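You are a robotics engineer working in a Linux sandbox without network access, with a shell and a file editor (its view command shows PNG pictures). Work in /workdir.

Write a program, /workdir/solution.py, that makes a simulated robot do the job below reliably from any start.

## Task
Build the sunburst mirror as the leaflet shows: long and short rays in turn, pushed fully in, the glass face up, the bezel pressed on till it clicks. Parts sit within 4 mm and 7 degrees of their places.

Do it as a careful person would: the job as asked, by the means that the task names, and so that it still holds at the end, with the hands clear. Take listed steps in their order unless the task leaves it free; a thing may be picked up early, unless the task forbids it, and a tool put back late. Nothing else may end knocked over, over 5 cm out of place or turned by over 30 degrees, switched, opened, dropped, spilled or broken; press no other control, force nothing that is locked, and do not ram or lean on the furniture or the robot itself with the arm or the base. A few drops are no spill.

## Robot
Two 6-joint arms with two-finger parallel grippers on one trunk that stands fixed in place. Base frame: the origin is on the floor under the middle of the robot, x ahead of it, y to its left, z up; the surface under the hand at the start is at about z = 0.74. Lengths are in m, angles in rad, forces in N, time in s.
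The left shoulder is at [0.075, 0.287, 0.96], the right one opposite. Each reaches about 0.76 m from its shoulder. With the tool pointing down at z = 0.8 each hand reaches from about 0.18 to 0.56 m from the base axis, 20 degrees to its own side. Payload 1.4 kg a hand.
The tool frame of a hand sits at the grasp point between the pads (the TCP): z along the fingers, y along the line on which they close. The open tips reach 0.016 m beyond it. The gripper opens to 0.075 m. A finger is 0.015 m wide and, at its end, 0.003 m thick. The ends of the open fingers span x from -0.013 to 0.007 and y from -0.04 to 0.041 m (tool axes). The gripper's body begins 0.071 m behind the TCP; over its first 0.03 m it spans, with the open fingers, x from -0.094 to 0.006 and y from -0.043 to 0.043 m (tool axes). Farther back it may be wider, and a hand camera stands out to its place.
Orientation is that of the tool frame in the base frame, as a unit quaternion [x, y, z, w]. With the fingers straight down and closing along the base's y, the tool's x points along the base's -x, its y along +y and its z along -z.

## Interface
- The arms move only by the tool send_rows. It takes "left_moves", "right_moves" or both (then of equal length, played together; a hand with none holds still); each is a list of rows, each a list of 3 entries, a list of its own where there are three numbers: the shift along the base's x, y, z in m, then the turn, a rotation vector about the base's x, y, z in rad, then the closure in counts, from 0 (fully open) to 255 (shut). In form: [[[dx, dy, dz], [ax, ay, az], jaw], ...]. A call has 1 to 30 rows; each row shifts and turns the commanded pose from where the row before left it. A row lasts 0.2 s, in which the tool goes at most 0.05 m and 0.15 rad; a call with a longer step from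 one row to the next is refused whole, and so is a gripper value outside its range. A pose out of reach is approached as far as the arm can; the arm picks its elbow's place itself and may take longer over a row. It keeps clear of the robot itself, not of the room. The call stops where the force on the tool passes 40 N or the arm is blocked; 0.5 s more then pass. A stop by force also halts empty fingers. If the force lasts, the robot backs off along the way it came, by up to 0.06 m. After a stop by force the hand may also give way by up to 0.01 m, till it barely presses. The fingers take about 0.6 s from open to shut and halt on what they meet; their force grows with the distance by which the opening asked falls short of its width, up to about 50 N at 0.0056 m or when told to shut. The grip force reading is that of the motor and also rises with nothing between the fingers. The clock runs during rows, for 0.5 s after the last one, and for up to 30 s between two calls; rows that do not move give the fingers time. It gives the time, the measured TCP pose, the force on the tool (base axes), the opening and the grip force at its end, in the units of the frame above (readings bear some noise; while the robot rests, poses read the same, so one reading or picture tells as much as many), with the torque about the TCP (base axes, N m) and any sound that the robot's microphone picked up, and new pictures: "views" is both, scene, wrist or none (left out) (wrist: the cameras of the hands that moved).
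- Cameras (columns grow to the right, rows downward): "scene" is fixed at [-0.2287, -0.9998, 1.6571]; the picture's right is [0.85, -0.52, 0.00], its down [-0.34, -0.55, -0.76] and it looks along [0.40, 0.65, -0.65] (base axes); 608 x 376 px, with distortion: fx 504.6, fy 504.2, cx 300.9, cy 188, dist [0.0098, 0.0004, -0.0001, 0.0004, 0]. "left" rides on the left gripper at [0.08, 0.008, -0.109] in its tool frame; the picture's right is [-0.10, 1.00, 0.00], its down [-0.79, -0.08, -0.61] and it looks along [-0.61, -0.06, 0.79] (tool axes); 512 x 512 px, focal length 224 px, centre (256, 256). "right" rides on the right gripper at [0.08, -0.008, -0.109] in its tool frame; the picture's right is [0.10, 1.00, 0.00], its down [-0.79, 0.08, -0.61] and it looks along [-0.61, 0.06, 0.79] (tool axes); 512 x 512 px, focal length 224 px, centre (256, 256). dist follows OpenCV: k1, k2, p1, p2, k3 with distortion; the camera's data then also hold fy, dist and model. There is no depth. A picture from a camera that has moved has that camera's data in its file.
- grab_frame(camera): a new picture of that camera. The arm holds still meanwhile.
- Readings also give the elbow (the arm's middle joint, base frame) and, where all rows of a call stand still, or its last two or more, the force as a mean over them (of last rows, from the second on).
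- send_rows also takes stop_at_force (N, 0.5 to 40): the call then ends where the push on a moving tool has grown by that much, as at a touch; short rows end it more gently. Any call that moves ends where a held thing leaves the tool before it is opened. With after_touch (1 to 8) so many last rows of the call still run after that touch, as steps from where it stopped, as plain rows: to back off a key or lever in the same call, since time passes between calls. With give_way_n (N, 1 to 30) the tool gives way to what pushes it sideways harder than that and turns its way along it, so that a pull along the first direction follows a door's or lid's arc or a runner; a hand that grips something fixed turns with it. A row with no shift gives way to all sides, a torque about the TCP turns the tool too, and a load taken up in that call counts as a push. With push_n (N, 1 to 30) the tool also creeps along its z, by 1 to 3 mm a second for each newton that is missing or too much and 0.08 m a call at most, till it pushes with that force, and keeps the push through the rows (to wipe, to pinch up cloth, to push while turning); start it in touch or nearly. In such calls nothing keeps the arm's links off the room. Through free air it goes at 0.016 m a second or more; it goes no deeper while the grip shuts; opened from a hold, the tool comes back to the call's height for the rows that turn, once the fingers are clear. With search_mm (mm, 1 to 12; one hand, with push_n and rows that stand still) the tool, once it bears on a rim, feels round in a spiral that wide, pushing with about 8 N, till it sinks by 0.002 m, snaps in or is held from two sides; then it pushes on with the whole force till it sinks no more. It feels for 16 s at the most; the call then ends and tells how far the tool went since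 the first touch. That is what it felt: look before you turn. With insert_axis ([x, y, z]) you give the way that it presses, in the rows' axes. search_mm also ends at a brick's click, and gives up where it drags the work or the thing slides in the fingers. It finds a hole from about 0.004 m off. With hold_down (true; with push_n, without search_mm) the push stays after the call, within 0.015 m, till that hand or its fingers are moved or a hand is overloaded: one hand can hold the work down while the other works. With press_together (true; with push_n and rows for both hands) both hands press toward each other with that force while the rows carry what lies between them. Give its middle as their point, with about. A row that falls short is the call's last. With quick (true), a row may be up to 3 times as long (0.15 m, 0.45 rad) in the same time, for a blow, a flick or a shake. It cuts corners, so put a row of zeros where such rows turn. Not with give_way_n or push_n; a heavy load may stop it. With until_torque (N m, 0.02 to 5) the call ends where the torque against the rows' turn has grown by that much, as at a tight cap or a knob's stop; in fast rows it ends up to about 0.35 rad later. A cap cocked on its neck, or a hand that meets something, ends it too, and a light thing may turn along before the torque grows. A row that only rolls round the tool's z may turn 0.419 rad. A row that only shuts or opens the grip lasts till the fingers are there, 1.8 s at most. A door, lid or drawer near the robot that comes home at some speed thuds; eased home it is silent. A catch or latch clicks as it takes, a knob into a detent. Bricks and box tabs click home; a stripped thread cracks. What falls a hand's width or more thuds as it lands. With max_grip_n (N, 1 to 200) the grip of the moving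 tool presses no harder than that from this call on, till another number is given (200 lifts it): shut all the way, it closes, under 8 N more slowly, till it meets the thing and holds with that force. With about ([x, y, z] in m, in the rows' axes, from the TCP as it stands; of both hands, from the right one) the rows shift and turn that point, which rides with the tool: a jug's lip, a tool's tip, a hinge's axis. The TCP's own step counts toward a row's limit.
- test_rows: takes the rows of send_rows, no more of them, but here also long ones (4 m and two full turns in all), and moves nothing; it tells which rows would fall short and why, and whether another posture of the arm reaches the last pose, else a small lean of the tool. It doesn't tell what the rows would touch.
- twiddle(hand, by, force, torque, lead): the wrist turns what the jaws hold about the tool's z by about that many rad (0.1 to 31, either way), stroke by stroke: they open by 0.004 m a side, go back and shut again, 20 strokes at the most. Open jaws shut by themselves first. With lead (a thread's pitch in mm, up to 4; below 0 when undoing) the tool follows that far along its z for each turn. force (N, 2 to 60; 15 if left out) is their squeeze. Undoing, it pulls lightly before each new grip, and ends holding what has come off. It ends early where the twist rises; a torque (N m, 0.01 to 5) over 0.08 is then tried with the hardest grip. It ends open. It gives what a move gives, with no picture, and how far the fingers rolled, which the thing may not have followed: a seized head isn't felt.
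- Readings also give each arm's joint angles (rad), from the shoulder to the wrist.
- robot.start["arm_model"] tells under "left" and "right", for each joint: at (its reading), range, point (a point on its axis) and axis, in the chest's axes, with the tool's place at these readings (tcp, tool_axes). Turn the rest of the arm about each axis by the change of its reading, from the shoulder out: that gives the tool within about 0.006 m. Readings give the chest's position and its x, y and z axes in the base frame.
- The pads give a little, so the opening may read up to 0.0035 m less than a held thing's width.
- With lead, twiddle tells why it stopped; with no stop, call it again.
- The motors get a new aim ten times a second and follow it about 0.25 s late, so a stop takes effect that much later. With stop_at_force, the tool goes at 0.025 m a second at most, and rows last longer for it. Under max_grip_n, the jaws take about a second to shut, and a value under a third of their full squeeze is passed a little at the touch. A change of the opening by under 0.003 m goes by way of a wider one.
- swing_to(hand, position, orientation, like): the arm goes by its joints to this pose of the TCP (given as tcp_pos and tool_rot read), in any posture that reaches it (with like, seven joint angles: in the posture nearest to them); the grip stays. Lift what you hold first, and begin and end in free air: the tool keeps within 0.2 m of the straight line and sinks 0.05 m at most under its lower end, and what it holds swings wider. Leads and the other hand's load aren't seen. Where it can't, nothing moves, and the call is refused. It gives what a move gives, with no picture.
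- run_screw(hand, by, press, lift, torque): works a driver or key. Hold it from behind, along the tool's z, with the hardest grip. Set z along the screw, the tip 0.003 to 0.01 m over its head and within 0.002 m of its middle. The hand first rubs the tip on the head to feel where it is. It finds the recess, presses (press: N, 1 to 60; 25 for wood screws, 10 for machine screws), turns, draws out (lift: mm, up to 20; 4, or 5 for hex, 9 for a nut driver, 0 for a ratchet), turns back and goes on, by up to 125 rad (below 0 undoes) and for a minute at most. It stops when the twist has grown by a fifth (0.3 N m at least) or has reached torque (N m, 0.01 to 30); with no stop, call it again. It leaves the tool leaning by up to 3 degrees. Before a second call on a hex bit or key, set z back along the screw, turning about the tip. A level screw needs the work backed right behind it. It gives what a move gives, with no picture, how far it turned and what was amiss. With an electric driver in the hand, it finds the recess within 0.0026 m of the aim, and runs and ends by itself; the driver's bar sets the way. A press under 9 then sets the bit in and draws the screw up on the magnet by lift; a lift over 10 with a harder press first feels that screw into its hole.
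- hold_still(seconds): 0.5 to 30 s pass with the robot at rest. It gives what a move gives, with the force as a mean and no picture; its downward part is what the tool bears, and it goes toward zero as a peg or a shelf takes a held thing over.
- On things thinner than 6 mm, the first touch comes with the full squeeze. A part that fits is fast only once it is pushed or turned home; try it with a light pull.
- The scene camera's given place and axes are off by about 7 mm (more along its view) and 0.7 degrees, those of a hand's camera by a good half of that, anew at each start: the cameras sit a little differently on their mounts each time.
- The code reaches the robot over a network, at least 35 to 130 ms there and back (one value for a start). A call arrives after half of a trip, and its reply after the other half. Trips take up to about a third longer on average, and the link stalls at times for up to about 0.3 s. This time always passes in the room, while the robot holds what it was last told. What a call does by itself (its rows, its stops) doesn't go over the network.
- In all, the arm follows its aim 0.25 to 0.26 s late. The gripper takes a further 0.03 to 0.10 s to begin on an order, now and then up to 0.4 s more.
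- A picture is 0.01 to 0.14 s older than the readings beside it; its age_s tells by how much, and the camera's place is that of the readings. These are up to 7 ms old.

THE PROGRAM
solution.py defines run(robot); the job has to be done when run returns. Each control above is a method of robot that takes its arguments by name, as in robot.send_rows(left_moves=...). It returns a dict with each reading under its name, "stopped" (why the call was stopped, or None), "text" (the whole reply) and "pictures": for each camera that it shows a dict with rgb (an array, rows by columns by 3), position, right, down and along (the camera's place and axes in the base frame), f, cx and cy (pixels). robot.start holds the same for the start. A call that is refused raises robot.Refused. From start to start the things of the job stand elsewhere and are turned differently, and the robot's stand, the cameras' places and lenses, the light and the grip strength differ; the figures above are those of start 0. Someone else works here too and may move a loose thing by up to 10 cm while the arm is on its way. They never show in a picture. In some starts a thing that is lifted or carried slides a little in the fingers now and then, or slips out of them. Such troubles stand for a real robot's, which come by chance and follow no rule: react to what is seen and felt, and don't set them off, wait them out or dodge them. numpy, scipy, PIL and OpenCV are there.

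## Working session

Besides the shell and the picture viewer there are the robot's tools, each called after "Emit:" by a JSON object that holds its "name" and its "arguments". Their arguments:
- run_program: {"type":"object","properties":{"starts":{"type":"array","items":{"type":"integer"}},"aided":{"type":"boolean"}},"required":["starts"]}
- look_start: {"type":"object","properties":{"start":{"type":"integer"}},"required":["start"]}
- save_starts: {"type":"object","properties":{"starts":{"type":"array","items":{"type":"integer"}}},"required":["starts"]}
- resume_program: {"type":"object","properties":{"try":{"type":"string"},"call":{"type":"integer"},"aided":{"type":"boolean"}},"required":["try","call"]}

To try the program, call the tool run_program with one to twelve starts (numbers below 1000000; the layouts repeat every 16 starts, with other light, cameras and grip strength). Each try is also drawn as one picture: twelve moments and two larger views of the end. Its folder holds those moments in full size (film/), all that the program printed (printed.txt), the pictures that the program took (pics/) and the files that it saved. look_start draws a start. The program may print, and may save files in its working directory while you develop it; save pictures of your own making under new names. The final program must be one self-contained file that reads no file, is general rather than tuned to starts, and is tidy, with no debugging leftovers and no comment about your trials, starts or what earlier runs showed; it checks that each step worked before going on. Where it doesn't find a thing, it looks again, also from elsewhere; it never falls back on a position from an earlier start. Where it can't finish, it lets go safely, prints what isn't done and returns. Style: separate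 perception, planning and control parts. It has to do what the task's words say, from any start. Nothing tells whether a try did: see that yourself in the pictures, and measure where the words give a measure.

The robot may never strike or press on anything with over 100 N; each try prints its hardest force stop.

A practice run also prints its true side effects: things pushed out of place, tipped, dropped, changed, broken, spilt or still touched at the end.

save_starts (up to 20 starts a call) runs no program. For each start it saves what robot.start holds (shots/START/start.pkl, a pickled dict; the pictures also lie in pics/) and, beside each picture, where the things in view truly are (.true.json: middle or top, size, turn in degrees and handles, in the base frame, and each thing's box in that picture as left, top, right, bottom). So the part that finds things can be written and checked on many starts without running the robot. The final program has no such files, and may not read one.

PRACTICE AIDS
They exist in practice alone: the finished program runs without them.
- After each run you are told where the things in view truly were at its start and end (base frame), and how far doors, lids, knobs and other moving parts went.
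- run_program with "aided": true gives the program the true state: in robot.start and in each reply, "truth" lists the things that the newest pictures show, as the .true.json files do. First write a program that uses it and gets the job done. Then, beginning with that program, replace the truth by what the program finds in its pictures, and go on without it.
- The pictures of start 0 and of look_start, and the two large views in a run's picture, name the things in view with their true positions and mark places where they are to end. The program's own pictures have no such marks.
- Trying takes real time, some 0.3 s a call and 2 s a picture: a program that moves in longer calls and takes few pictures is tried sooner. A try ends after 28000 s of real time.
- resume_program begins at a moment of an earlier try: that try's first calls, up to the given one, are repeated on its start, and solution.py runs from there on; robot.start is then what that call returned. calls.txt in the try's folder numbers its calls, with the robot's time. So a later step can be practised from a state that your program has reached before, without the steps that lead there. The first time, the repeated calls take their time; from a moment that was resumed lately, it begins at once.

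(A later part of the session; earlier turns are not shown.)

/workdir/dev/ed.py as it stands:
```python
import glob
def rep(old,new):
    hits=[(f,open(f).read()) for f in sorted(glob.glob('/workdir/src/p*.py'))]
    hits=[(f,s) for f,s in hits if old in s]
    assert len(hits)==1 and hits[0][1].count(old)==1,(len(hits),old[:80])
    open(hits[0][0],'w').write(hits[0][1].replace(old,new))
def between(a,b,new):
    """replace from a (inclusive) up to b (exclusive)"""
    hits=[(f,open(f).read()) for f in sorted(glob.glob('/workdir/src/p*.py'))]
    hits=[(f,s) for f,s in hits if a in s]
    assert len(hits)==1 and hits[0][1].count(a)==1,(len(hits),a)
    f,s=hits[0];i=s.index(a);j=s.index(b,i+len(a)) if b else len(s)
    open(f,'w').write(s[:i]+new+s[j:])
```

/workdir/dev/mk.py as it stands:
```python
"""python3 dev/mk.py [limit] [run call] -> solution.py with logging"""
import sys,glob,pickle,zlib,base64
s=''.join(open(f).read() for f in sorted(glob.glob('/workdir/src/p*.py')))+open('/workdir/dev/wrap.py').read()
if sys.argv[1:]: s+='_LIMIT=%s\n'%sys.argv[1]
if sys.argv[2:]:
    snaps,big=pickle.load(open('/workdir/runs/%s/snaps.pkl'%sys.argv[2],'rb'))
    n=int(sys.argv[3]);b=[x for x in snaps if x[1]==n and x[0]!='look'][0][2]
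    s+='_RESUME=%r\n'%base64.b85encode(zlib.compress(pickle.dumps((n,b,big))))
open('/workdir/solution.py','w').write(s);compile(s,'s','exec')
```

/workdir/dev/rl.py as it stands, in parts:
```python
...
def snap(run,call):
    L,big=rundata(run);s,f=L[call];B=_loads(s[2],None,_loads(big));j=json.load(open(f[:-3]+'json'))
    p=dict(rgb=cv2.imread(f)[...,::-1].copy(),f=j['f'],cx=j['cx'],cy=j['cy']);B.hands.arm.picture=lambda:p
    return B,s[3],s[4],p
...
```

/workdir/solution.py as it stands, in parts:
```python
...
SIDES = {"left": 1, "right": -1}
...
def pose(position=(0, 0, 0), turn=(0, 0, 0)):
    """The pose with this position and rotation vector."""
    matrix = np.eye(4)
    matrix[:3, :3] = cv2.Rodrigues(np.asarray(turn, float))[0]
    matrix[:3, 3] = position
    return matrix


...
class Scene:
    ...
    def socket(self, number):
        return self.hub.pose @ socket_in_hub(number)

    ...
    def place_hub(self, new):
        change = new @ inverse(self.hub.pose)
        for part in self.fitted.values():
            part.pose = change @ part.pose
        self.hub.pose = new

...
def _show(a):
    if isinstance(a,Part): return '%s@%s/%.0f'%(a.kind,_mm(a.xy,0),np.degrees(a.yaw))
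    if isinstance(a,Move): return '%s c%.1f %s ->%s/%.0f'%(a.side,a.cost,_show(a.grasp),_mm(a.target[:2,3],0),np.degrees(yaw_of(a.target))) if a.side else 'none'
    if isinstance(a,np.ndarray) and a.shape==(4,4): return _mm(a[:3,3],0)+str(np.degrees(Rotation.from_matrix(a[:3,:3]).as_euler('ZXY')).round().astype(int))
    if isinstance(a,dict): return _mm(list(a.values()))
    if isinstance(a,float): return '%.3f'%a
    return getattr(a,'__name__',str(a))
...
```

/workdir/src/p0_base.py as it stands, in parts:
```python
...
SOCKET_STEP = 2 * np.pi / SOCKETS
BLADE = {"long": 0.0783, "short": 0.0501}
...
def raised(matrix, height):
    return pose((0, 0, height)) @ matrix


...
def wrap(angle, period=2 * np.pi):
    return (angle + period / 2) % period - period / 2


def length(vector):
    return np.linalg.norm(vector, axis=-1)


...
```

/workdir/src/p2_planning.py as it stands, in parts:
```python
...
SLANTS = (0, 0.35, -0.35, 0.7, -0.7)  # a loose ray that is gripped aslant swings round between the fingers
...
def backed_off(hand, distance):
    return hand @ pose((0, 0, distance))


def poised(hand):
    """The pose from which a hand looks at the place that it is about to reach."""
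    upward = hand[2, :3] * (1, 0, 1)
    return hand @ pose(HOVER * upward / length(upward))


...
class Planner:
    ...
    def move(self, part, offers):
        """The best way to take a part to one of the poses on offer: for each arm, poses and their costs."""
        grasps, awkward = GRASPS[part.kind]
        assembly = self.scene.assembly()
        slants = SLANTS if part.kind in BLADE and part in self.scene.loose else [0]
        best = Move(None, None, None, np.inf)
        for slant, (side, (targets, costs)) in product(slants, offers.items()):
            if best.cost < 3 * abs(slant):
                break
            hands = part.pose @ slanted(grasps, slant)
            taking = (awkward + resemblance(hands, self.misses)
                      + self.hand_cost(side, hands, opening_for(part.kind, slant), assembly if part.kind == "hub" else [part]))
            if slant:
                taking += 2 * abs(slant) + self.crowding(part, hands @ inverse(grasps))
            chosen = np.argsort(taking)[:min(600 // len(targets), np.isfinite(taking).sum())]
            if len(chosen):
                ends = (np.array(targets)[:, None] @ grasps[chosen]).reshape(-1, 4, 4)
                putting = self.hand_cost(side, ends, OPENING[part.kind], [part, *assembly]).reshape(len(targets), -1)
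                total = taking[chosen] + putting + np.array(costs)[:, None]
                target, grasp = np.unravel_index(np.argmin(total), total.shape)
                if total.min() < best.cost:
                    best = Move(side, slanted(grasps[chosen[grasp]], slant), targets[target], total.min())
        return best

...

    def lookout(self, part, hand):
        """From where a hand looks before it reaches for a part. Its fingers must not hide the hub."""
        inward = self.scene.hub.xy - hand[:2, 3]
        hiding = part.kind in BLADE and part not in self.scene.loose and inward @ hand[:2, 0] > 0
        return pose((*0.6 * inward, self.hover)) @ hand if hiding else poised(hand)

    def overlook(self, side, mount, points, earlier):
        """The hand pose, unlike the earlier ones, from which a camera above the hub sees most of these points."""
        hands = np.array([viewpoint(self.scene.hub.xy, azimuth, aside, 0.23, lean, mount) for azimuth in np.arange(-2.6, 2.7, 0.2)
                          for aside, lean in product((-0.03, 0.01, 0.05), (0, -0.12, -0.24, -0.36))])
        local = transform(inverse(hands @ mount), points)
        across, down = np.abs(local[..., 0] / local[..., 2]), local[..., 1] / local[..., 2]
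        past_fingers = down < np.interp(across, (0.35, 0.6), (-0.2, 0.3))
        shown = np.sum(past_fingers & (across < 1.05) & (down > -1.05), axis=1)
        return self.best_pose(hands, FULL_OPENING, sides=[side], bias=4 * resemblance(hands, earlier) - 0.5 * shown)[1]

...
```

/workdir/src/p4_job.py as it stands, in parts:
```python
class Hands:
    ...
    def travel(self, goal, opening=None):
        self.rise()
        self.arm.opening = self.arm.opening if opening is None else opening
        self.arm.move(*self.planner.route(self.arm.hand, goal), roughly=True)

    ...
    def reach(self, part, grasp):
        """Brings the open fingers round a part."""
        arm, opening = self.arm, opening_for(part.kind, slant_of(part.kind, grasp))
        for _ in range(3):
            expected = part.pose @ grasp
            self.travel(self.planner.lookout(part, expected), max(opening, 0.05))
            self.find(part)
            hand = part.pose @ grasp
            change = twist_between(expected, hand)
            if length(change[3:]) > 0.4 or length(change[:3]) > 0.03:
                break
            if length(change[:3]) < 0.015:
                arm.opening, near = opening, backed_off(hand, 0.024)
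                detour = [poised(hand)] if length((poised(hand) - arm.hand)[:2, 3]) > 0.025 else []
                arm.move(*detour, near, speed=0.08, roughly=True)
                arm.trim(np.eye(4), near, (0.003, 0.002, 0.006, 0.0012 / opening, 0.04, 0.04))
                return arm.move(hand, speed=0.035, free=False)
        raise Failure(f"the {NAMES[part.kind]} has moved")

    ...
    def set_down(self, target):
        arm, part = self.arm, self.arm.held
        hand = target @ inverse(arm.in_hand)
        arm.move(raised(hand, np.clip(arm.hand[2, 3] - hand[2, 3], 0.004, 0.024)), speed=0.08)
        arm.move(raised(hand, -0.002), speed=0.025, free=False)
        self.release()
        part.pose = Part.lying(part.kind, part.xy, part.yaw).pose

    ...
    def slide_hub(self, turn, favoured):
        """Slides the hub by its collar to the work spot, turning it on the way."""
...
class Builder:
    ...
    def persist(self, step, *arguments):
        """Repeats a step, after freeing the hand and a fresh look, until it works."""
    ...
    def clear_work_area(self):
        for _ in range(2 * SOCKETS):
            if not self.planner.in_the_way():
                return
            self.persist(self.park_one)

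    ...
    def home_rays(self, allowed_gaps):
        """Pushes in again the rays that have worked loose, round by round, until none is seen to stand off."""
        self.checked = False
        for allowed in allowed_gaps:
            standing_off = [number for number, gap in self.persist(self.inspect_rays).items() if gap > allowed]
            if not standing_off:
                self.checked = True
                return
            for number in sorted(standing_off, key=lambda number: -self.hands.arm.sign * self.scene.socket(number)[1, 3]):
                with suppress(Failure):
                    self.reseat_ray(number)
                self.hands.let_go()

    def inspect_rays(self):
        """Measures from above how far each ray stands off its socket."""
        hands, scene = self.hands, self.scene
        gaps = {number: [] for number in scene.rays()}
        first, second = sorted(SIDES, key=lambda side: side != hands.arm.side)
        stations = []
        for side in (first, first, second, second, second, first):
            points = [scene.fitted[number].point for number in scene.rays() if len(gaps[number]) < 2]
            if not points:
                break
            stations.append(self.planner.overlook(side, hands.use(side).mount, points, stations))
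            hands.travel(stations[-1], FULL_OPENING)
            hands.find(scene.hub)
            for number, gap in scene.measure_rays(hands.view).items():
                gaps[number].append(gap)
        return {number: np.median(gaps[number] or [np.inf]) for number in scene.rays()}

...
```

View /workdir/dev/m.jpg

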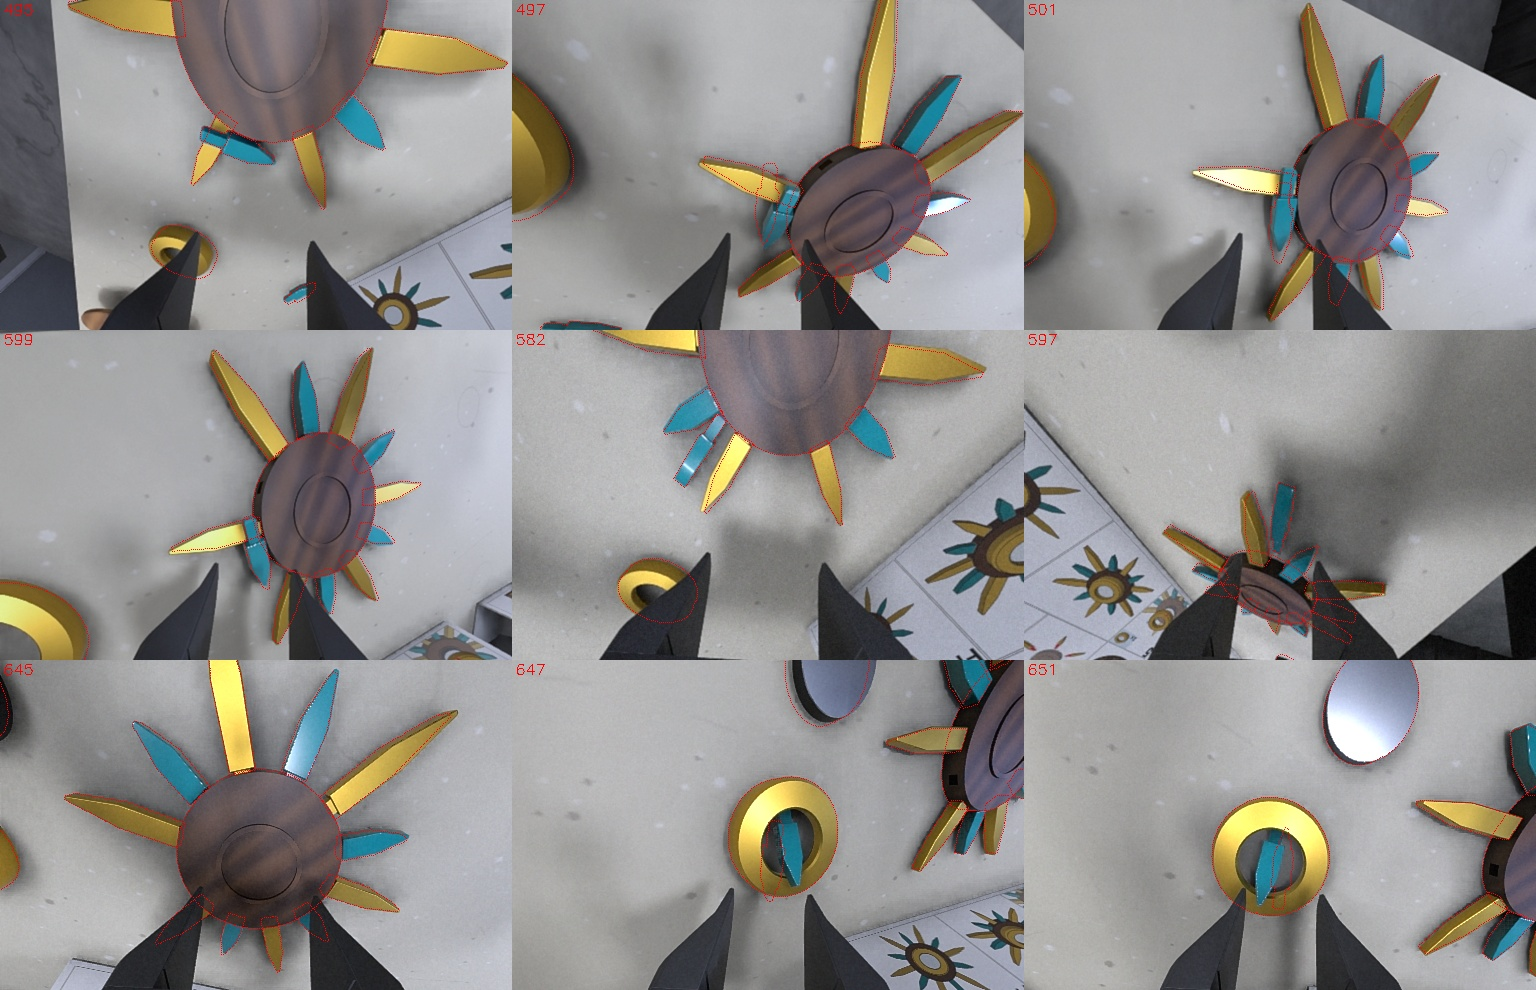

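```bash
cd /workdir/dev; cp -r ../src src_039; cat > e1.py <<'E'
from ed import *
between("    def lookout(self, part, hand):","    def overlook(","")
rep("self.travel(self.planner.lookout(part, expected), max(opening, 0.05))","self.travel(poised(expected), max(opening, 0.05))")
rep("""        slants = SLANTS if part.kind in BLADE and part in self.scene.loose else [0]
""","""        slants = SLANTS if part.kind in BLADE else [0]
        if part.kind in BLADE and part in assembly:
            # The fingers widen along the hand's x, which therefore has to point away from the hub.
            slants, awkward = [0], np.where(grasps[:, 0, 0] > 0, awkward, np.inf)
""")
rep("""                arm.opening, near = opening, backed_off(hand, 0.024)
                detour = [poised(hand)] if length((poised(hand) - arm.hand)[:2, 3]) > 0.025 else []
                arm.move(*detour, near, speed=0.08, roughly=True)
""","""                arm.opening, near = opening, backed_off(hand, 0.024)
                arm.move(near, speed=0.08, roughly=True)
""")
rep("""0.004, 0.024)), speed=0.08)
        arm.move(raised(hand, -0.002), speed=0.025, free=False)""","""0.004, 0.024)), speed=0.08, roughly=True)
        arm.move(raised(hand, -0.002), speed=0.025, free=False, roughly=True)""")
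rep("""        for allowed in allowed_gaps:
            standing_off""","""        for allowed in allowed_gaps:
            self.persist(self.offer_rays)
            standing_off""")
rep("""    def inspect_rays(self):""","""    def offer_rays(self):
        \"\"\"While its collar is free, turns the hub so that no ray points straight at the robot, where neither hand could grip it.\"\"\"
        turn = wrap(SOCKET_STEP / 2 - self.scene.hub.yaw, SOCKET_STEP)
        if "mirror" not in self.scene.fitted and (abs(turn) > np.radians(6) or length(self.scene.hub.xy - self.planner.spot) > 0.025):
            self.clear_work_area()
            self.hands.slide_hub(turn, self.hands.arm.side)

    def inspect_rays(self):""")
E
python3 e1.py; grep -n "lookout\|def hover" -A1 ../src/*.py; cd ..; dev/l 039 97:560:660 | grep -A6 slide_hub | grep "slide_hub\|look" | head -20
```

```text
../src/p2_planning.py:326:    def hover(self):
../src/p2_planning.py-327-        """The height at which a hand passes over all parts."""
584 slide_hub 1.056 right
587 look r z72.2 off(-0.7 -0.1 0.0) w75.0 n0 PARTS16 hubmove[-0.3 -2.3]/-0.1 err[-6 -5]/-0.6
594 look r z54.9 off(-1.1 -0.2 -0.1) w75.0 n0 PARTS16 hubmove[-1.1 -0.3]/0.0 err[-5 -5]/-0.5
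596 look r z59.1 off(-0.8 0.0 -0.0) w49.9 n2 PARTS16
624 slide_hub 1.700 right
627 look r z73.1 off(0.6 0.5 -0.3) w74.5 n1 PARTS16 hubmove[2.4 0.6]/-0.3 err[-4 -2]/-0.3
634 look r z52.3 off(-1.2 -0.1 -0.1) w75.0 n0 PARTS16 hubmove[-2.5 -2.9]/0.0 err[-4 -4]/-0.5
634 slide_hub 0.410 right
636 look r z73.2 off(-0.6 -0.1 0.0) w75.0 n0 PARTS16 hubmove[-1.2 -0.0]/0.1 err[-5 -4]/-0.4
643 look r z54.2 off(-1.1 -0.1 -0.1) w75.0 n0 PARTS16 hubmove[0.6 -0.0]/0.1 err[-5 -5]/-0.5
645 look r z60.2 off(0.9 -0.0 -0.1) w49.9 n1 PARTS16
```

```bash
cd /workdir; grep -n "offer_rays" src/*.py; python3 dev/mk.py 1300; grep -c INJECT solution.py; cd dev; cat > dz2.py <<'E'
from rl import *
B,T,args,p=snap('039_start96',833);P=B.planner;S=B.scene
S.place_hub(S.hub.pose@pose(turn=(0,0,wrap(SOCKET_STEP/2-S.hub.yaw,SOCKET_STEP))))
for n in range(12): print(n,_show(P.move(S.fitted[n],{s:([S.socket(n)],[0]) for s in SIDES})))
E
python3 dz2.py
```

```text
src/p4_job.py:410:            self.persist(self.offer_rays)
src/p4_job.py:420:    def offer_rays(self):
0
0 right c0.2 [18 0 -4][0 0 0] ->[418 -39]/-45
1 left c0.3 [18 0 -4][  0   0 -12] ->[435 -10]/-15
2 left c0.3 [18 0 -4][  0   0 -12] ->[435 23]/15
3 left c0.1 [18 0 -4][0 0 0] ->[418 52]/45
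4 left c0.3 [18 0 -4][0 0 0] ->[390 68]/75
5 right c0.3 [18 0 -4][  0   0 -12] ->[357 68]/105
6 right c0.2 [18 0 -4][0 0 0] ->[328 52]/135
7 right c0.5 [9 0 -4][0 0 0] ->[311 23]/165
8 left c0.5 [18 0 -4][0 0 0] ->[311 -10]/-165
9 left c0.2 [18 0 -4][0 0 0] ->[328 -39]/-135
10 left c0.2 [18 0 -4][0 0 0] ->[357 -55]/-105
11 left c0.2 [18 0 -4][  0   0 -12] ->[390 -55]/-75
```

Emit:
{"name": "run_program", "arguments": {"starts": [112,113,114,115,116,117,118,119,120,121,122,123]}}

```text
start 112: the program ran to its end; ended at 1329 s after 652 calls; force stops 0; side effects: none; picture: runs/040_start112/film.png
truly, at the start (base frame, m): mirror hub middle [0.374, 0.16, 0.752], turned -14.0 degrees; long gold ray middle [0.571, 0.092, 0.746], turned -98.0 degrees; short teal ray middle [0.444, 0.03, 0.746], turned 65.0 degrees; long gold ray middle [0.544, -0.121, 0.746], turned -114.0 degrees; short teal ray middle [0.46, -0.28, 0.746], turned -21.0 degrees; long gold ray middle [0.358, -0.133, 0.746], turned -138.0 degrees; short teal ray middle [0.471, -0.086, 0.746], turned 113.0 degrees; long gold ray middle [0.347, 0.318, 0.746], turned -159.0 degrees; short teal ray middle [0.334, -0.025, 0.746], turned 10.0 degrees; long gold ray middle [0.515, 0.107, 0.746], turned 71.0 degrees; short teal ray middle [0.299, -0.299, 0.746], turned 12.0 degrees; long gold ray middle [0.517, 0.325, 0.746], turned 172.0 degrees; short teal ray middle [0.461, -0.394, 0.746], turned -38.0 degrees; round mirror middle [0.427, 0.41, 0.747], turned -8.0 degrees; gold bezel middle [0.331, -0.506, 0.752], turned -23.0 degrees; stopper pack middle [0.335, 0.51, 0.75], turned -95.0 degrees
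truly, at the end (base frame, m): mirror hub middle [0.379, 0.003, 0.752], turned -44.0 degrees; long gold ray middle [0.403, 0.094, 0.75], turned 74.0 degrees; short teal ray middle [0.457, -0.017, 0.75], turned -14.0 degrees; long gold ray middle [0.447, -0.062, 0.75], turned -43.0 degrees; short teal ray middle [0.357, 0.08, 0.75], turned 105.0 degrees; long gold ray middle [0.357, -0.088, 0.75], turned -103.0 degrees; short teal ray middle [0.324, -0.054, 0.75], turned -133.0 degrees; long gold ray middle [0.312, 0.068, 0.75], turned 136.0 degrees; short teal ray middle [0.302, 0.023, 0.75], turned 165.0 degrees; long gold ray middle [0.29, -0.023, 0.75], turned -163.0 degrees; short teal ray middle [0.434, 0.061, 0.75], turned 48.0 degrees; long gold ray middle [0.47, 0.028, 0.75], turned 14.0 degrees; short teal ray middle [0.401, -0.073, 0.75], turned -74.0 degrees; round mirror middle [0.379, 0.002, 0.769], turned -64.0 degrees; gold bezel middle [0.379, 0.003, 0.775], turned 9.0 degrees; stopper pack middle [0.335, 0.51, 0.75], turned -95.0 degrees
truly, parts that move: brown mailer right outer wall turns from 90 (shut) to 0 (open) degrees: -0 at the start, -0 to -0 on the way, -0 at the end
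The sunburst mirror is built.
real [1220.  271.] calls 652 failures 0

start 113: the program ran to its end; ended at 1478 s after 719 calls; force stops 0; side effects: none; picture: runs/040_start113/film.png
truly, at the start (base frame, m): mirror hub middle [0.365, 0.022, 0.752], turned 61.0 degrees; long gold ray middle [0.363, 0.47, 0.746], turned 130.0 degrees; short teal ray middle [0.436, -0.127, 0.746], turned 54.0 degrees; long gold ray middle [0.32, 0.217, 0.746], turned -87.0 degrees; short teal ray middle [0.379, -0.203, 0.746], turned -154.0 degrees; long gold ray middle [0.266, 0.256, 0.746], turned 87.0 degrees; short teal ray middle [0.326, -0.11, 0.746], turned 5.0 degrees; long gold ray middle [0.427, 0.575, 0.746], turned -153.0 degrees; short teal ray middle [0.286, -0.306, 0.746], turned 125.0 degrees; long gold ray middle [0.242, 0.101, 0.746], turned 97.0 degrees; short teal ray middle [0.25, -0.209, 0.746], turned -59.0 degrees; long gold ray middle [0.258, 0.453, 0.746], turned 68.0 degrees; short teal ray middle [0.506, 0.059, 0.746], turned -28.0 degrees; round mirror middle [0.465, 0.226, 0.747], turned -114.0 degrees; gold bezel middle [0.569, -0.325, 0.752], turned 33.0 degrees; leaflet middle [0.632, 0.099, 0.887], turned -91.0 degrees
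truly, at the end (base frame, m): mirror hub middle [0.362, 0.006, 0.752], turned -104.0 degrees; long gold ray middle [0.385, 0.096, 0.75], turned 75.0 degrees; short teal ray middle [0.34, 0.082, 0.75], turned 105.0 degrees; long gold ray middle [0.339, -0.084, 0.75], turned -105.0 degrees; short teal ray middle [0.285, 0.025, 0.75], turned 166.0 degrees; long gold ray middle [0.273, -0.019, 0.75], turned -165.0 degrees; short teal ray middle [0.306, -0.052, 0.75], turned -134.0 degrees; long gold ray middle [0.429, -0.059, 0.75], turned -44.0 degrees; short teal ray middle [0.384, -0.07, 0.75], turned -74.0 degrees; long gold ray middle [0.295, 0.07, 0.75], turned 136.0 degrees; short teal ray middle [0.417, 0.062, 0.75], turned 45.0 degrees; long gold ray middle [0.452, 0.032, 0.75], turned 16.0 degrees; short teal ray middle [0.438, -0.013, 0.75], turned -13.0 degrees; round mirror middle [0.362, 0.005, 0.769], turned -55.0 degrees; gold bezel middle [0.362, 0.006, 0.775], turned 115.0 degrees; oak table top middle [0.35, -0.55, 0.796], turned -90.0 degrees
The sunburst mirror is built.
real [1273.  275.] calls 719 failures 1

start 114: the program ran to its end; ended at 1585 s after 778 calls; force stops 0; side effects: none; picture: runs/040_start114/film.png
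truly, at the start (base frame, m): mirror hub middle [0.44, 0.08, 0.752], turned -90.0 degrees; long gold ray middle [0.37, 0.499, 0.746], turned -107.0 degrees; short teal ray middle [0.309, -0.199, 0.746], turned -107.0 degrees; long gold ray middle [0.291, 0.082, 0.746], turned -93.0 degrees; short teal ray middle [0.486, -0.064, 0.746], turned -39.0 degrees; long gold ray middle [0.423, 0.196, 0.746], turned 175.0 degrees; short teal ray middle [0.337, -0.108, 0.746], turned -80.0 degrees; long gold ray middle [0.489, 0.422, 0.746], turned -114.0 degrees; short teal ray middle [0.551, -0.171, 0.746], turned 146.0 degrees; long gold ray middle [0.5, 0.311, 0.746], turned 5.0 degrees; short teal ray middle [0.534, 0.116, 0.746], turned -92.0 degrees; long gold ray middle [0.557, -0.076, 0.746], turned -76.0 degrees; short teal ray middle [0.442, -0.206, 0.746], turned -129.0 degrees; round mirror middle [0.354, 0.303, 0.747], turned 21.0 degrees; gold bezel middle [0.606, -0.332, 0.752], turned -33.0 degrees; oak table top middle [0.4, -0.55, 0.796], turned -90.0 degrees
truly, at the end (base frame, m): mirror hub middle [0.371, 0.0, 0.752], turned -136.0 degrees; long gold ray middle [0.395, -0.091, 0.75], turned -74.0 degrees; short teal ray middle [0.426, -0.057, 0.75], turned -47.0 degrees; long gold ray middle [0.438, 0.064, 0.75], turned 44.0 degrees; short teal ray middle [0.294, -0.019, 0.75], turned -166.0 degrees; long gold ray middle [0.349, 0.092, 0.75], turned 103.0 degrees; short teal ray middle [0.449, 0.02, 0.75], turned 15.0 degrees; long gold ray middle [0.305, -0.065, 0.75], turned -135.0 degrees; short teal ray middle [0.317, 0.057, 0.75], turned 133.0 degrees; long gold ray middle [0.282, 0.024, 0.75], turned 166.0 degrees; short teal ray middle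 [0.393, 0.076, 0.75], turned 74.0 degrees; long gold ray middle [0.461, -0.025, 0.75], turned -15.0 degrees; short teal ray middle [0.35, -0.076, 0.75], turned -106.0 degrees; round mirror middle [0.371, -0.001, 0.769], turned -37.0 degrees; gold bezel middle [0.371, 0.0, 0.775], turned -58.0 degrees; oak table top middle [0.4, -0.55, 0.796], turned -90.0 degrees
The sunburst mirror is built.
real [1428.  300.] calls 778 failures 1

start 115: the program ran to its end; ended at 1434 s after 674 calls; force stops 0; side effects: none; picture: runs/040_start115/film.png
truly, at the start (base frame, m): mirror hub middle [0.312, -0.063, 0.752], turned -25.0 degrees; long gold ray middle [0.266, 0.198, 0.746], turned -25.0 degrees; short teal ray middle [0.248, -0.241, 0.746], turned 68.0 degrees; long gold ray middle [0.404, 0.114, 0.746], turned -5.0 degrees; short teal ray middle [0.373, -0.344, 0.746], turned -7.0 degrees; long gold ray middle [0.42, 0.27, 0.746], turned 85.0 degrees; short teal ray middle [0.49, -0.111, 0.746], turned -26.0 degrees; long gold ray middle [0.491, 0.178, 0.746], turned -8.0 degrees; short teal ray middle [0.587, -0.268, 0.746], turned 56.0 degrees; long gold ray middle [0.371, 0.461, 0.746], turned 107.0 degrees; short teal ray middle [0.474, -0.367, 0.746], turned -38.0 degrees; long gold ray middle [0.285, 0.107, 0.746], turned -156.0 degrees; short teal ray middle [0.37, 0.166, 0.746], turned -176.0 degrees; round mirror middle [0.449, 0.041, 0.747], turned -71.0 degrees; gold bezel middle [0.429, -0.242, 0.752], turned -83.0 degrees; stopper pack middle [0.285, 0.56, 0.75], turned -95.0 degrees
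truly, at the end (base frame, m): mirror hub middle [0.369, 0.003, 0.752], turned -45.0 degrees; long gold ray middle [0.303, 0.068, 0.75], turned 136.0 degrees; short teal ray middle [0.313, -0.054, 0.75], turned -135.0 degrees; long gold ray middle [0.345, -0.089, 0.75], turned -104.0 degrees; short teal ray middle [0.292, 0.023, 0.75], turned 166.0 degrees; long gold ray middle [0.393, 0.093, 0.75], turned 75.0 degrees; short teal ray middle [0.348, 0.079, 0.75], turned 106.0 degrees; long gold ray middle [0.459, 0.027, 0.75], turned 15.0 degrees; short teal ray middle [0.389, -0.073, 0.75], turned -75.0 degrees; long gold ray middle [0.435, -0.063, 0.75], turned -44.0 degrees; short teal ray middle [0.424, 0.059, 0.75], turned 45.0 degrees; long gold ray middle [0.279, -0.023, 0.75], turned -164.0 degrees; short teal ray middle [0.446, -0.018, 0.75], turned -15.0 degrees; round mirror middle [0.369, 0.002, 0.769], turned -101.0 degrees; gold bezel middle [0.369, 0.003, 0.775], turned -53.0 degrees; oak table top middle [0.35, -0.6, 0.796], turned -90.0 degrees
The sunburst mirror is built.
real [1210.  267.] calls 674 failures 0

start 116: the program ran to its end; ended at 1283 s after 636 calls; force stops 0; side effects: none; picture: runs/040_start116/film.png
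truly, at the start (base frame, m): mirror hub middle [0.475, 0.134, 0.752], turned -1.0 degrees; long gold ray middle [0.378, 0.235, 0.746], turned 93.0 degrees; short teal ray middle [0.459, -0.001, 0.746], turned -27.0 degrees; long gold ray middle [0.469, 0.469, 0.746], turned -37.0 degrees; short teal ray middle [0.585, -0.223, 0.746], turned 90.0 degrees; long gold ray middle [0.317, 0.301, 0.746], turned -84.0 degrees; short teal ray middle [0.532, -0.154, 0.746], turned 129.0 degrees; long gold ray middle [0.337, 0.051, 0.746], turned -26.0 degrees; short teal ray middle [0.562, -0.01, 0.746], turned 69.0 degrees; long gold ray middle [0.518, 0.316, 0.746], turned 100.0 degrees; short teal ray middle [0.309, -0.045, 0.746], turned -79.0 degrees; long gold ray middle [0.572, 0.293, 0.746], turned 105.0 degrees; short teal ray middle [0.322, -0.39, 0.746], turned -20.0 degrees; round mirror middle [0.348, 0.459, 0.747], turned 129.0 degrees; gold bezel middle [0.393, -0.266, 0.752], turned 102.0 degrees; oak table top middle [0.4, -0.6, 0.796], turned -90.0 degrees
truly, at the end (base frame, m): mirror hub middle [0.379, 0.006, 0.752], turned -165.0 degrees; long gold ray middle [0.355, -0.086, 0.75], turned -104.0 degrees; short teal ray middle [0.435, 0.062, 0.75], turned 45.0 degrees; long gold ray middle [0.289, -0.019, 0.75], turned -164.0 degrees; short teal ray middle [0.4, -0.07, 0.75], turned -75.0 degrees; long gold ray middle [0.446, -0.059, 0.75], turned -43.0 degrees; short teal ray middle [0.358, 0.082, 0.75], turned 105.0 degrees; long gold ray middle [0.468, 0.03, 0.75], turned 15.0 degrees; short teal ray middle [0.323, -0.05, 0.75], turned -135.0 degrees; long gold ray middle [0.402, 0.096, 0.75], turned 77.0 degrees; short teal ray middle [0.302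, 0.026, 0.75], turned 165.0 degrees; long gold ray middle [0.312, 0.071, 0.75], turned 136.0 degrees; short teal ray middle [0.455, -0.014, 0.75], turned -15.0 degrees; round mirror middle [0.379, 0.005, 0.769], turned 136.0 degrees; gold bezel middle [0.379, 0.006, 0.775], turned 135.0 degrees; stopper pack middle [0.335, 0.56, 0.75], turned -95.0 degrees
truly, parts that move: brown mailer right inner wall turns from 90 (shut) to 0 (open) degrees: -0 at the start, -0 to -0 on the way, -0 at the end
The sunburst mirror is built.
real [1179.  269.] calls 636 failures 2

start 117: the program ran to its end; ended at 1429 s after 675 calls; force stops 0; side effects: none; picture: runs/040_start117/film.png
truly, at the start (base frame, m): mirror hub middle [0.53, 0.081, 0.752], turned -1.0 degrees; long gold ray middle [0.31, 0.406, 0.746], turned -86.0 degrees; short teal ray middle [0.435, -0.029, 0.746], turned -171.0 degrees; long gold ray middle [0.295, 0.305, 0.746], turned 10.0 degrees; short teal ray middle [0.381, 0.041, 0.746], turned -119.0 degrees; long gold ray middle [0.48, 0.212, 0.746], turned -51.0 degrees; short teal ray middle [0.59, -0.305, 0.746], turned -179.0 degrees; long gold ray middle [0.41, 0.374, 0.746], turned -78.0 degrees; short teal ray middle [0.413, -0.115, 0.746], turned -9.0 degrees; long gold ray middle [0.52, -0.138, 0.746], turned -64.0 degrees; short teal ray middle [0.458, -0.351, 0.746], turned 112.0 degrees; long gold ray middle [0.301, 0.082, 0.746], turned -52.0 degrees; short teal ray middle [0.682, -0.286, 0.746], turned 165.0 degrees; round mirror middle [0.519, 0.345, 0.747], turned -86.0 degrees; gold bezel middle [0.353, -0.362, 0.752], turned -153.0 degrees; stopper pack middle [0.335, 0.56, 0.75], turned -95.0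 degrees
truly, at the end (base frame, m): mirror hub middle [0.378, -0.009, 0.752], turned -76.0 degrees; long gold ray middle [0.356, 0.082, 0.75], turned 102.0 degrees; short teal ray middle [0.432, -0.067, 0.75], turned -47.0 degrees; long gold ray middle [0.31, -0.073, 0.75], turned -138.0 degrees; short teal ray middle [0.4, 0.067, 0.75], turned 73.0 degrees; long gold ray middle [0.4, -0.099, 0.75], turned -76.0 degrees; short teal ray middle [0.301, -0.028, 0.75], turned -167.0 degrees; long gold ray middle [0.288, 0.017, 0.75], turned 164.0 degrees; short teal ray middle [0.456, 0.01, 0.75], turned 14.0 degrees; long gold ray middle [0.446, 0.055, 0.75], turned 42.0 degrees; short teal ray middle [0.355, -0.085, 0.75], turned -107.0 degrees; long gold ray middle [0.467, -0.036, 0.75], turned -18.0 degrees; short teal ray middle [0.322, 0.048, 0.75], turned 135.0 degrees; round mirror middle [0.377, -0.01, 0.769], turned -150.0 degrees; gold bezel middle [0.378, -0.009, 0.775], turned -86.0 degrees; stopper pack middle [0.335, 0.56, 0.75], turned -95.0 degrees
The sunburst mirror is built.
real [1301.  280.] calls 675 failures 0

start 118: the program ran to its end; ended at 1516 s after 735 calls; force stops 0; side effects: none; picture: runs/040_start118/film.png
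truly, at the start (base frame, m): mirror hub middle [0.317, 0.079, 0.752], turned -179.0 degrees; long gold ray middle [0.33, 0.374, 0.746], turned 47.0 degrees; short teal ray middle [0.232, -0.157, 0.746], turned -97.0 degrees; long gold ray middle [0.446, 0.141, 0.746], turned 87.0 degrees; short teal ray middle [0.409, 0.028, 0.746], turned 86.0 degrees; long gold ray middle [0.266, 0.218, 0.746], turned 9.0 degrees; short teal ray middle [0.255, -0.06, 0.746], turned 13.0 degrees; long gold ray middle [0.436, 0.283, 0.746], turned -122.0 degrees; short teal ray middle [0.453, -0.061, 0.746], turned 50.0 degrees; long gold ray middle [0.396, 0.499, 0.746], turned 130.0 degrees; short teal ray middle [0.312, -0.13, 0.746], turned -27.0 degrees; long gold ray middle [0.508, 0.044, 0.746], turned 66.0 degrees; short teal ray middle [0.594, -0.209, 0.746], turned 76.0 degrees; round mirror middle [0.45, 0.382, 0.747], turned 165.0 degrees; gold bezel middle [0.436, -0.213, 0.752], turned -106.0 degrees; oak table top middle [0.35, -0.55, 0.796], turned -90.0 degrees
truly, at the end (base frame, m): mirror hub middle [0.369, 0.005, 0.752], turned -106.0 degrees; long gold ray middle [0.433, -0.062, 0.75], turned -46.0 degrees; short teal ray middle [0.311, -0.05, 0.75], turned -137.0 degrees; long gold ray middle [0.305, 0.072, 0.75], turned 134.0 degrees; short teal ray middle [0.35, 0.082, 0.75], turned 103.0 degrees; long gold ray middle [0.279, -0.016, 0.75], turned -168.0 degrees; short teal ray middle [0.293, 0.027, 0.75], turned 164.0 degrees; long gold ray middle [0.343, -0.086, 0.75], turned -106.0 degrees; short teal ray middle [0.445, -0.017, 0.75], turned -17.0 degrees; long gold ray middle [0.395, 0.094, 0.75], turned 74.0 degrees; short teal ray middle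 [0.426, 0.06, 0.75], turned 42.0 degrees; long gold ray middle [0.459, 0.028, 0.75], turned 14.0 degrees; short teal ray middle [0.388, -0.072, 0.75], turned -77.0 degrees; round mirror middle [0.368, 0.005, 0.769], turned 110.0 degrees; gold bezel middle [0.369, 0.005, 0.775], turned -75.0 degrees; oak table top middle [0.35, -0.55, 0.796], turned -90.0 degrees
The sunburst mirror is built.
real [1304.  289.] calls 735 failures 1

start 119: the program ran to its end; ended at 1469 s after 702 calls; force stops 0; side effects: none; picture: runs/040_start119/film.png
truly, at the start (base frame, m): mirror hub middle [0.481, -0.029, 0.752], turned 180.0 degrees; long gold ray middle [0.367, 0.013, 0.746], turned 103.0 degrees; short teal ray middle [0.297, -0.078, 0.746], turned 177.0 degrees; long gold ray middle [0.292, 0.0, 0.746], turned -81.0 degrees; short teal ray middle [0.311, -0.24, 0.746], turned -19.0 degrees; long gold ray middle [0.382, 0.213, 0.746], turned -179.0 degrees; short teal ray middle [0.256, -0.407, 0.746], turned -58.0 degrees; long gold ray middle [0.334, 0.355, 0.746], turned -159.0 degrees; short teal ray middle [0.454, -0.156, 0.746], turned -2.0 degrees; long gold ray middle [0.455, 0.084, 0.746], turned -14.0 degrees; short teal ray middle [0.333, -0.296, 0.746], turned -11.0 degrees; long gold ray middle [0.504, 0.159, 0.746], turned -37.0 degrees; short teal ray middle [0.467, -0.323, 0.746], turned 114.0 degrees; round mirror middle [0.46, 0.349, 0.747], turned 73.0 degrees; gold bezel middle [0.465, -0.513, 0.752], turned 124.0 degrees; stopper pack middle [0.285, 0.46, 0.75], turned -95.0 degrees
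truly, at the end (base frame, m): mirror hub middle [0.369, -0.002, 0.752], turned 136.0 degrees; long gold ray middle [0.346, -0.092, 0.75], turned -104.0 degrees; short teal ray middle [0.447, -0.022, 0.75], turned -14.0 degrees; long gold ray middle [0.301, 0.062, 0.75], turned 137.0 degrees; short teal ray middle [0.292, 0.017, 0.75], turned 167.0 degrees; long gold ray middle [0.392, 0.089, 0.75], turned 75.0 degrees; short teal ray middle [0.391, -0.078, 0.75], turned -73.0 degrees; long gold ray middle [0.437, -0.068, 0.75], turned -44.0 degrees; short teal ray middle [0.313, -0.059, 0.75], turned -134.0 degrees; long gold ray middle [0.279, -0.027, 0.75], turned -165.0 degrees; short teal ray middle [0.347, 0.074, 0.75], turned 106.0 degrees; long gold ray middle [0.458, 0.023, 0.75], turned 16.0 degrees; short teal ray middle [0.424, 0.055, 0.75], turned 45.0 degrees; round mirror middle [0.368, -0.002, 0.769], turned 15.0 degrees; gold bezel middle [0.369, -0.002, 0.775], turned 159.0 degrees; stopper pack middle [0.285, 0.46, 0.75], turned -95.0 degrees
truly, parts that move: brown mailer right inner wall turns from 90 (shut) to 0 (open) degrees: -0 at the start, -0 to -0 on the way, -0 at the end
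The sunburst mirror is built.
real [1279.  286.] calls 702 failures 0

start 120: the program ran to its end; ended at 1372 s after 671 calls; force stops 0; side effects: none; picture: runs/040_start120/film.png
truly, at the start (base frame, m): mirror hub middle [0.37, -0.005, 0.752], turned -88.0 degrees; long gold ray middle [0.494, 0.269, 0.746], turned -157.0 degrees; short teal ray middle [0.507, -0.026, 0.746], turned 127.0 degrees; long gold ray middle [0.358, 0.521, 0.746], turned 176.0 degrees; short teal ray middle [0.392, -0.133, 0.746], turned 11.0 degrees; long gold ray middle [0.541, 0.076, 0.746], turned -119.0 degrees; short teal ray middle [0.307, 0.186, 0.746], turned -154.0 degrees; long gold ray middle [0.491, 0.153, 0.746], turned 5.0 degrees; short teal ray middle [0.457, -0.21, 0.746], turned -176.0 degrees; long gold ray middle [0.486, 0.45, 0.746], turned 7.0 degrees; short teal ray middle [0.579, -0.274, 0.746], turned 14.0 degrees; long gold ray middle [0.357, 0.28, 0.746], turned 17.0 degrees; short teal ray middle [0.532, -0.119, 0.746], turned -144.0 degrees; round mirror middle [0.355, 0.42, 0.747], turned -180.0 degrees; gold bezel middle [0.367, -0.407, 0.752], turned 118.0 degrees; oak table top middle [0.4, -0.55, 0.796], turned -90.0 degrees
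truly, at the end (base frame, m): mirror hub middle [0.37, -0.001, 0.752], turned -45.0 degrees; long gold ray middle [0.28, -0.026, 0.75], turned -164.0 degrees; short teal ray middle [0.35, 0.075, 0.75], turned 104.0 degrees; long gold ray middle [0.461, 0.022, 0.75], turned 14.0 degrees; short teal ray middle [0.293, 0.019, 0.75], turned 165.0 degrees; long gold ray middle [0.395, 0.088, 0.75], turned 75.0 degrees; short teal ray middle [0.447, -0.023, 0.75], turned -16.0 degrees; long gold ray middle [0.346, -0.092, 0.75], turned -105.0 degrees; short teal ray middle [0.426, 0.054, 0.75], turned 45.0 degrees; long gold ray middle [0.437, -0.069, 0.75], turned -46.0 degrees; short teal ray middle [0.391, -0.078, 0.75], turned -74.0 degrees; long gold ray middle [0.305, 0.064, 0.75], turned 135.0 degrees; short teal ray middle [0.314, -0.058, 0.75], turned -134.0 degrees; round mirror middle [0.37, -0.002, 0.769], turned 122.0 degrees; gold bezel middle [0.37, -0.001, 0.775], turned 153.0 degrees; oak table top middle [0.4, -0.55, 0.796], turned -90.0 degrees
truly, parts that move: brown mailer right inner wall turns from 90 (shut) to 0 (open) degrees: -0 at the start, -0 to -0 on the way, -0 at the end
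The sunburst mirror is built.
real [1188.  252.] calls 671 failures 0

start 121: the program ran to its end; ended at 263 s after 156 calls; force stops 0; side effects: none; picture: runs/040_start121/film.png
truly, at the start (base frame, m): mirror hub middle [0.397, -0.019, 0.752], turned 14.0 degrees; long gold ray middle [0.276, 0.002, 0.746], turned 98.0 degrees; short teal ray middle [0.376, -0.425, 0.746], turned -76.0 degrees; long gold ray middle [0.193, -0.026, 0.746], turned -76.0 degrees; short teal ray middle [0.24, -0.15, 0.746], turned 143.0 degrees; long gold ray middle [0.199, 0.335, 0.746], turned 27.0 degrees; short teal ray middle [0.28, -0.28, 0.746], turned -79.0 degrees; long gold ray middle [0.432, 0.451, 0.746], turned 33.0 degrees; short teal ray middle [0.397, -0.191, 0.746], turned -27.0 degrees; long gold ray middle [0.26, 0.145, 0.746], turned -5.0 degrees; short teal ray middle [0.546, -0.328, 0.746], turned 144.0 degrees; long gold ray middle [0.422, 0.204, 0.746], turned 124.0 degrees; short teal ray middle [0.333, -0.244, 0.746], turned -82.0 degrees; round mirror middle [0.333, 0.261, 0.747], turned -172.0 degrees; gold bezel middle [0.281, -0.436, 0.752], turned -118.0 degrees; leaflet middle [0.559, -0.005, 0.887], turned -92.0 degrees
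truly, at the end (base frame, m): mirror hub middle [0.397, -0.019, 0.752], turned 14.0 degrees; long gold ray middle [0.276, 0.002, 0.746], turned 98.0 degrees; short teal ray middle [0.376, -0.425, 0.746], turned -76.0 degrees; long gold ray middle [0.166, 0.019, 0.746], turned -79.0 degrees; short teal ray middle [0.24, -0.15, 0.746], turned 143.0 degrees; long gold ray middle [0.199, 0.335, 0.746], turned 27.0 degrees; short teal ray middle [0.28, -0.28, 0.746], turned -79.0 degrees; long gold ray middle [0.432, 0.451, 0.746], turned 33.0 degrees; short teal ray middle [0.418, -0.203, 0.746], turned 18.0 degrees; long gold ray middle [0.311, 0.195, 0.746], turned -5.0 degrees; short teal ray middle [0.546, -0.328, 0.746], turned 144.0 degrees; long gold ray middle [0.422, 0.204, 0.746], turned 124.0 degrees; short teal ray middle [0.333, -0.244, 0.746], turned -82.0 degrees; round mirror middle [0.333, 0.261, 0.747], turned -172.0 degrees; gold bezel middle [0.281, -0.436, 0.752], turned -118.0 degrees; stopper pack middle [0.235, 0.51, 0.75], turned -95.0 degrees
Stopped: no arm can move the long ray.
Not done: fitting 12 of the rays; checking that the rays are fully in; laying the mirror in; pressing the bezel on.
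real [156.  90.] calls 156 failures 49

start 122: the program ran to its end; ended at 1460 s after 675 calls; force stops 0; side effects: none; picture: runs/040_start122/film.png
truly, at the start (base frame, m): mirror hub middle [0.426, 0.065, 0.752], turned 14.0 degrees; long gold ray middle [0.423, 0.208, 0.746], turned -96.0 degrees; short teal ray middle [0.508, -0.265, 0.746], turned 127.0 degrees; long gold ray middle [0.341, 0.33, 0.746], turned -109.0 degrees; short teal ray middle [0.575, 0.043, 0.746], turned 84.0 degrees; long gold ray middle [0.548, 0.354, 0.746], turned -114.0 degrees; short teal ray middle [0.391, -0.059, 0.746], turned 138.0 degrees; long gold ray middle [0.566, 0.184, 0.746], turned -174.0 degrees; short teal ray middle [0.402, -0.165, 0.746], turned 9.0 degrees; long gold ray middle [0.476, 0.259, 0.746], turned 108.0 degrees; short teal ray middle [0.59, -0.24, 0.746], turned 85.0 degrees; long gold ray middle [0.568, 0.471, 0.746], turned 164.0 degrees; short teal ray middle [0.543, -0.12, 0.746], turned -46.0 degrees; round mirror middle [0.418, 0.444, 0.747], turned 118.0 degrees; gold bezel middle [0.346, -0.268, 0.752], turned 93.0 degrees; oak table top middle [0.45, -0.55, 0.796], turned -90.0 degrees
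truly, at the end (base frame, m): mirror hub middle [0.411, 0.001, 0.752], turned 17.0 degrees; long gold ray middle [0.433, 0.091, 0.75], turned 77.0 degrees; short teal ray middle [0.466, 0.058, 0.75], turned 47.0 degrees; long gold ray middle [0.322, -0.025, 0.75], turned -165.0 degrees; short teal ray middle [0.489, -0.017, 0.75], turned -11.0 degrees; long gold ray middle [0.48, -0.063, 0.75], turned -42.0 degrees; short teal ray middle [0.388, 0.076, 0.75], turned 109.0 degrees; long gold ray middle [0.39, -0.091, 0.75], turned -104.0 degrees; short teal ray middle [0.357, -0.057, 0.75], turned -133.0 degrees; long gold ray middle [0.344, 0.065, 0.75], turned 136.0 degrees; short teal ray middle [0.435, -0.075, 0.75], turned -72.0 degrees; long gold ray middle [0.5, 0.028, 0.75], turned 17.0 degrees; short teal ray middle [0.334, 0.019, 0.75], turned 166.0 degrees; round mirror middle [0.411, 0.0, 0.769], turned 64.0 degrees; gold bezel middle [0.411, 0.001, 0.775], turned 124.0 degrees; oak table top middle [0.45, -0.55, 0.796], turned -90.0 degrees
The sunburst mirror is built.
real [1233.  267.] calls 675 failures 0

start 123: the program ran to its end; ended at 1380 s after 694 calls; force stops 0; side effects: none; picture: runs/040_start123/film.png
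truly, at the start (base frame, m): mirror hub middle [0.39, -0.02, 0.752], turned -90.0 degrees; long gold ray middle [0.437, 0.288, 0.746], turned -176.0 degrees; short teal ray middle [0.505, -0.172, 0.746], turned 83.0 degrees; long gold ray middle [0.266, 0.07, 0.746], turned -48.0 degrees; short teal ray middle [0.408, -0.136, 0.746], turned -29.0 degrees; long gold ray middle [0.439, 0.405, 0.746], turned 67.0 degrees; short teal ray middle [0.407, -0.26, 0.746], turned -170.0 degrees; long gold ray middle [0.421, 0.074, 0.746], turned 6.0 degrees; short teal ray middle [0.354, -0.193, 0.746], turned -178.0 degrees; long gold ray middle [0.459, 0.16, 0.746], turned -23.0 degrees; short teal ray middle [0.242, -0.456, 0.746], turned 154.0 degrees; long gold ray middle [0.531, 0.31, 0.746], turned 78.0 degrees; short teal ray middle [0.26, -0.221, 0.746], turned -66.0 degrees; round mirror middle [0.322, 0.369, 0.747], turned 120.0 degrees; gold bezel middle [0.454, -0.407, 0.752], turned 146.0 degrees; leaflet middle [0.615, -0.077, 0.887], turned -89.0 degrees
truly, at the end (base frame, m): mirror hub middle [0.353, 0.006, 0.752], turned -105.0 degrees; long gold ray middle [0.263, -0.018, 0.75], turned -165.0 degrees; short teal ray middle [0.43, -0.014, 0.75], turned -15.0 degrees; long gold ray middle [0.287, 0.071, 0.75], turned 136.0 degrees; short teal ray middle [0.41, 0.063, 0.75], turned 45.0 degrees; long gold ray middle [0.444, 0.031, 0.75], turned 15.0 degrees; short teal ray middle [0.277, 0.026, 0.75], turned 165.0 degrees; long gold ray middle [0.329, -0.084, 0.75], turned -105.0 degrees; short teal ray middle [0.297, -0.051, 0.75], turned -134.0 degrees; long gold ray middle [0.377, 0.097, 0.75], turned 75.0 degrees; short teal ray middle [0.374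, -0.07, 0.75], turned -74.0 degrees; long gold ray middle [0.419, -0.059, 0.75], turned -45.0 degrees; short teal ray middle [0.332, 0.083, 0.75], turned 105.0 degrees; round mirror middle [0.353, 0.006, 0.769], turned 61.0 degrees; gold bezel middle [0.353, 0.006, 0.775], turned -158.0 degrees; stopper pack middle [0.285, 0.51, 0.75], turned -95.0 degrees
The sunburst mirror is built.
real [1209.  275.] calls 694 failures 2
```

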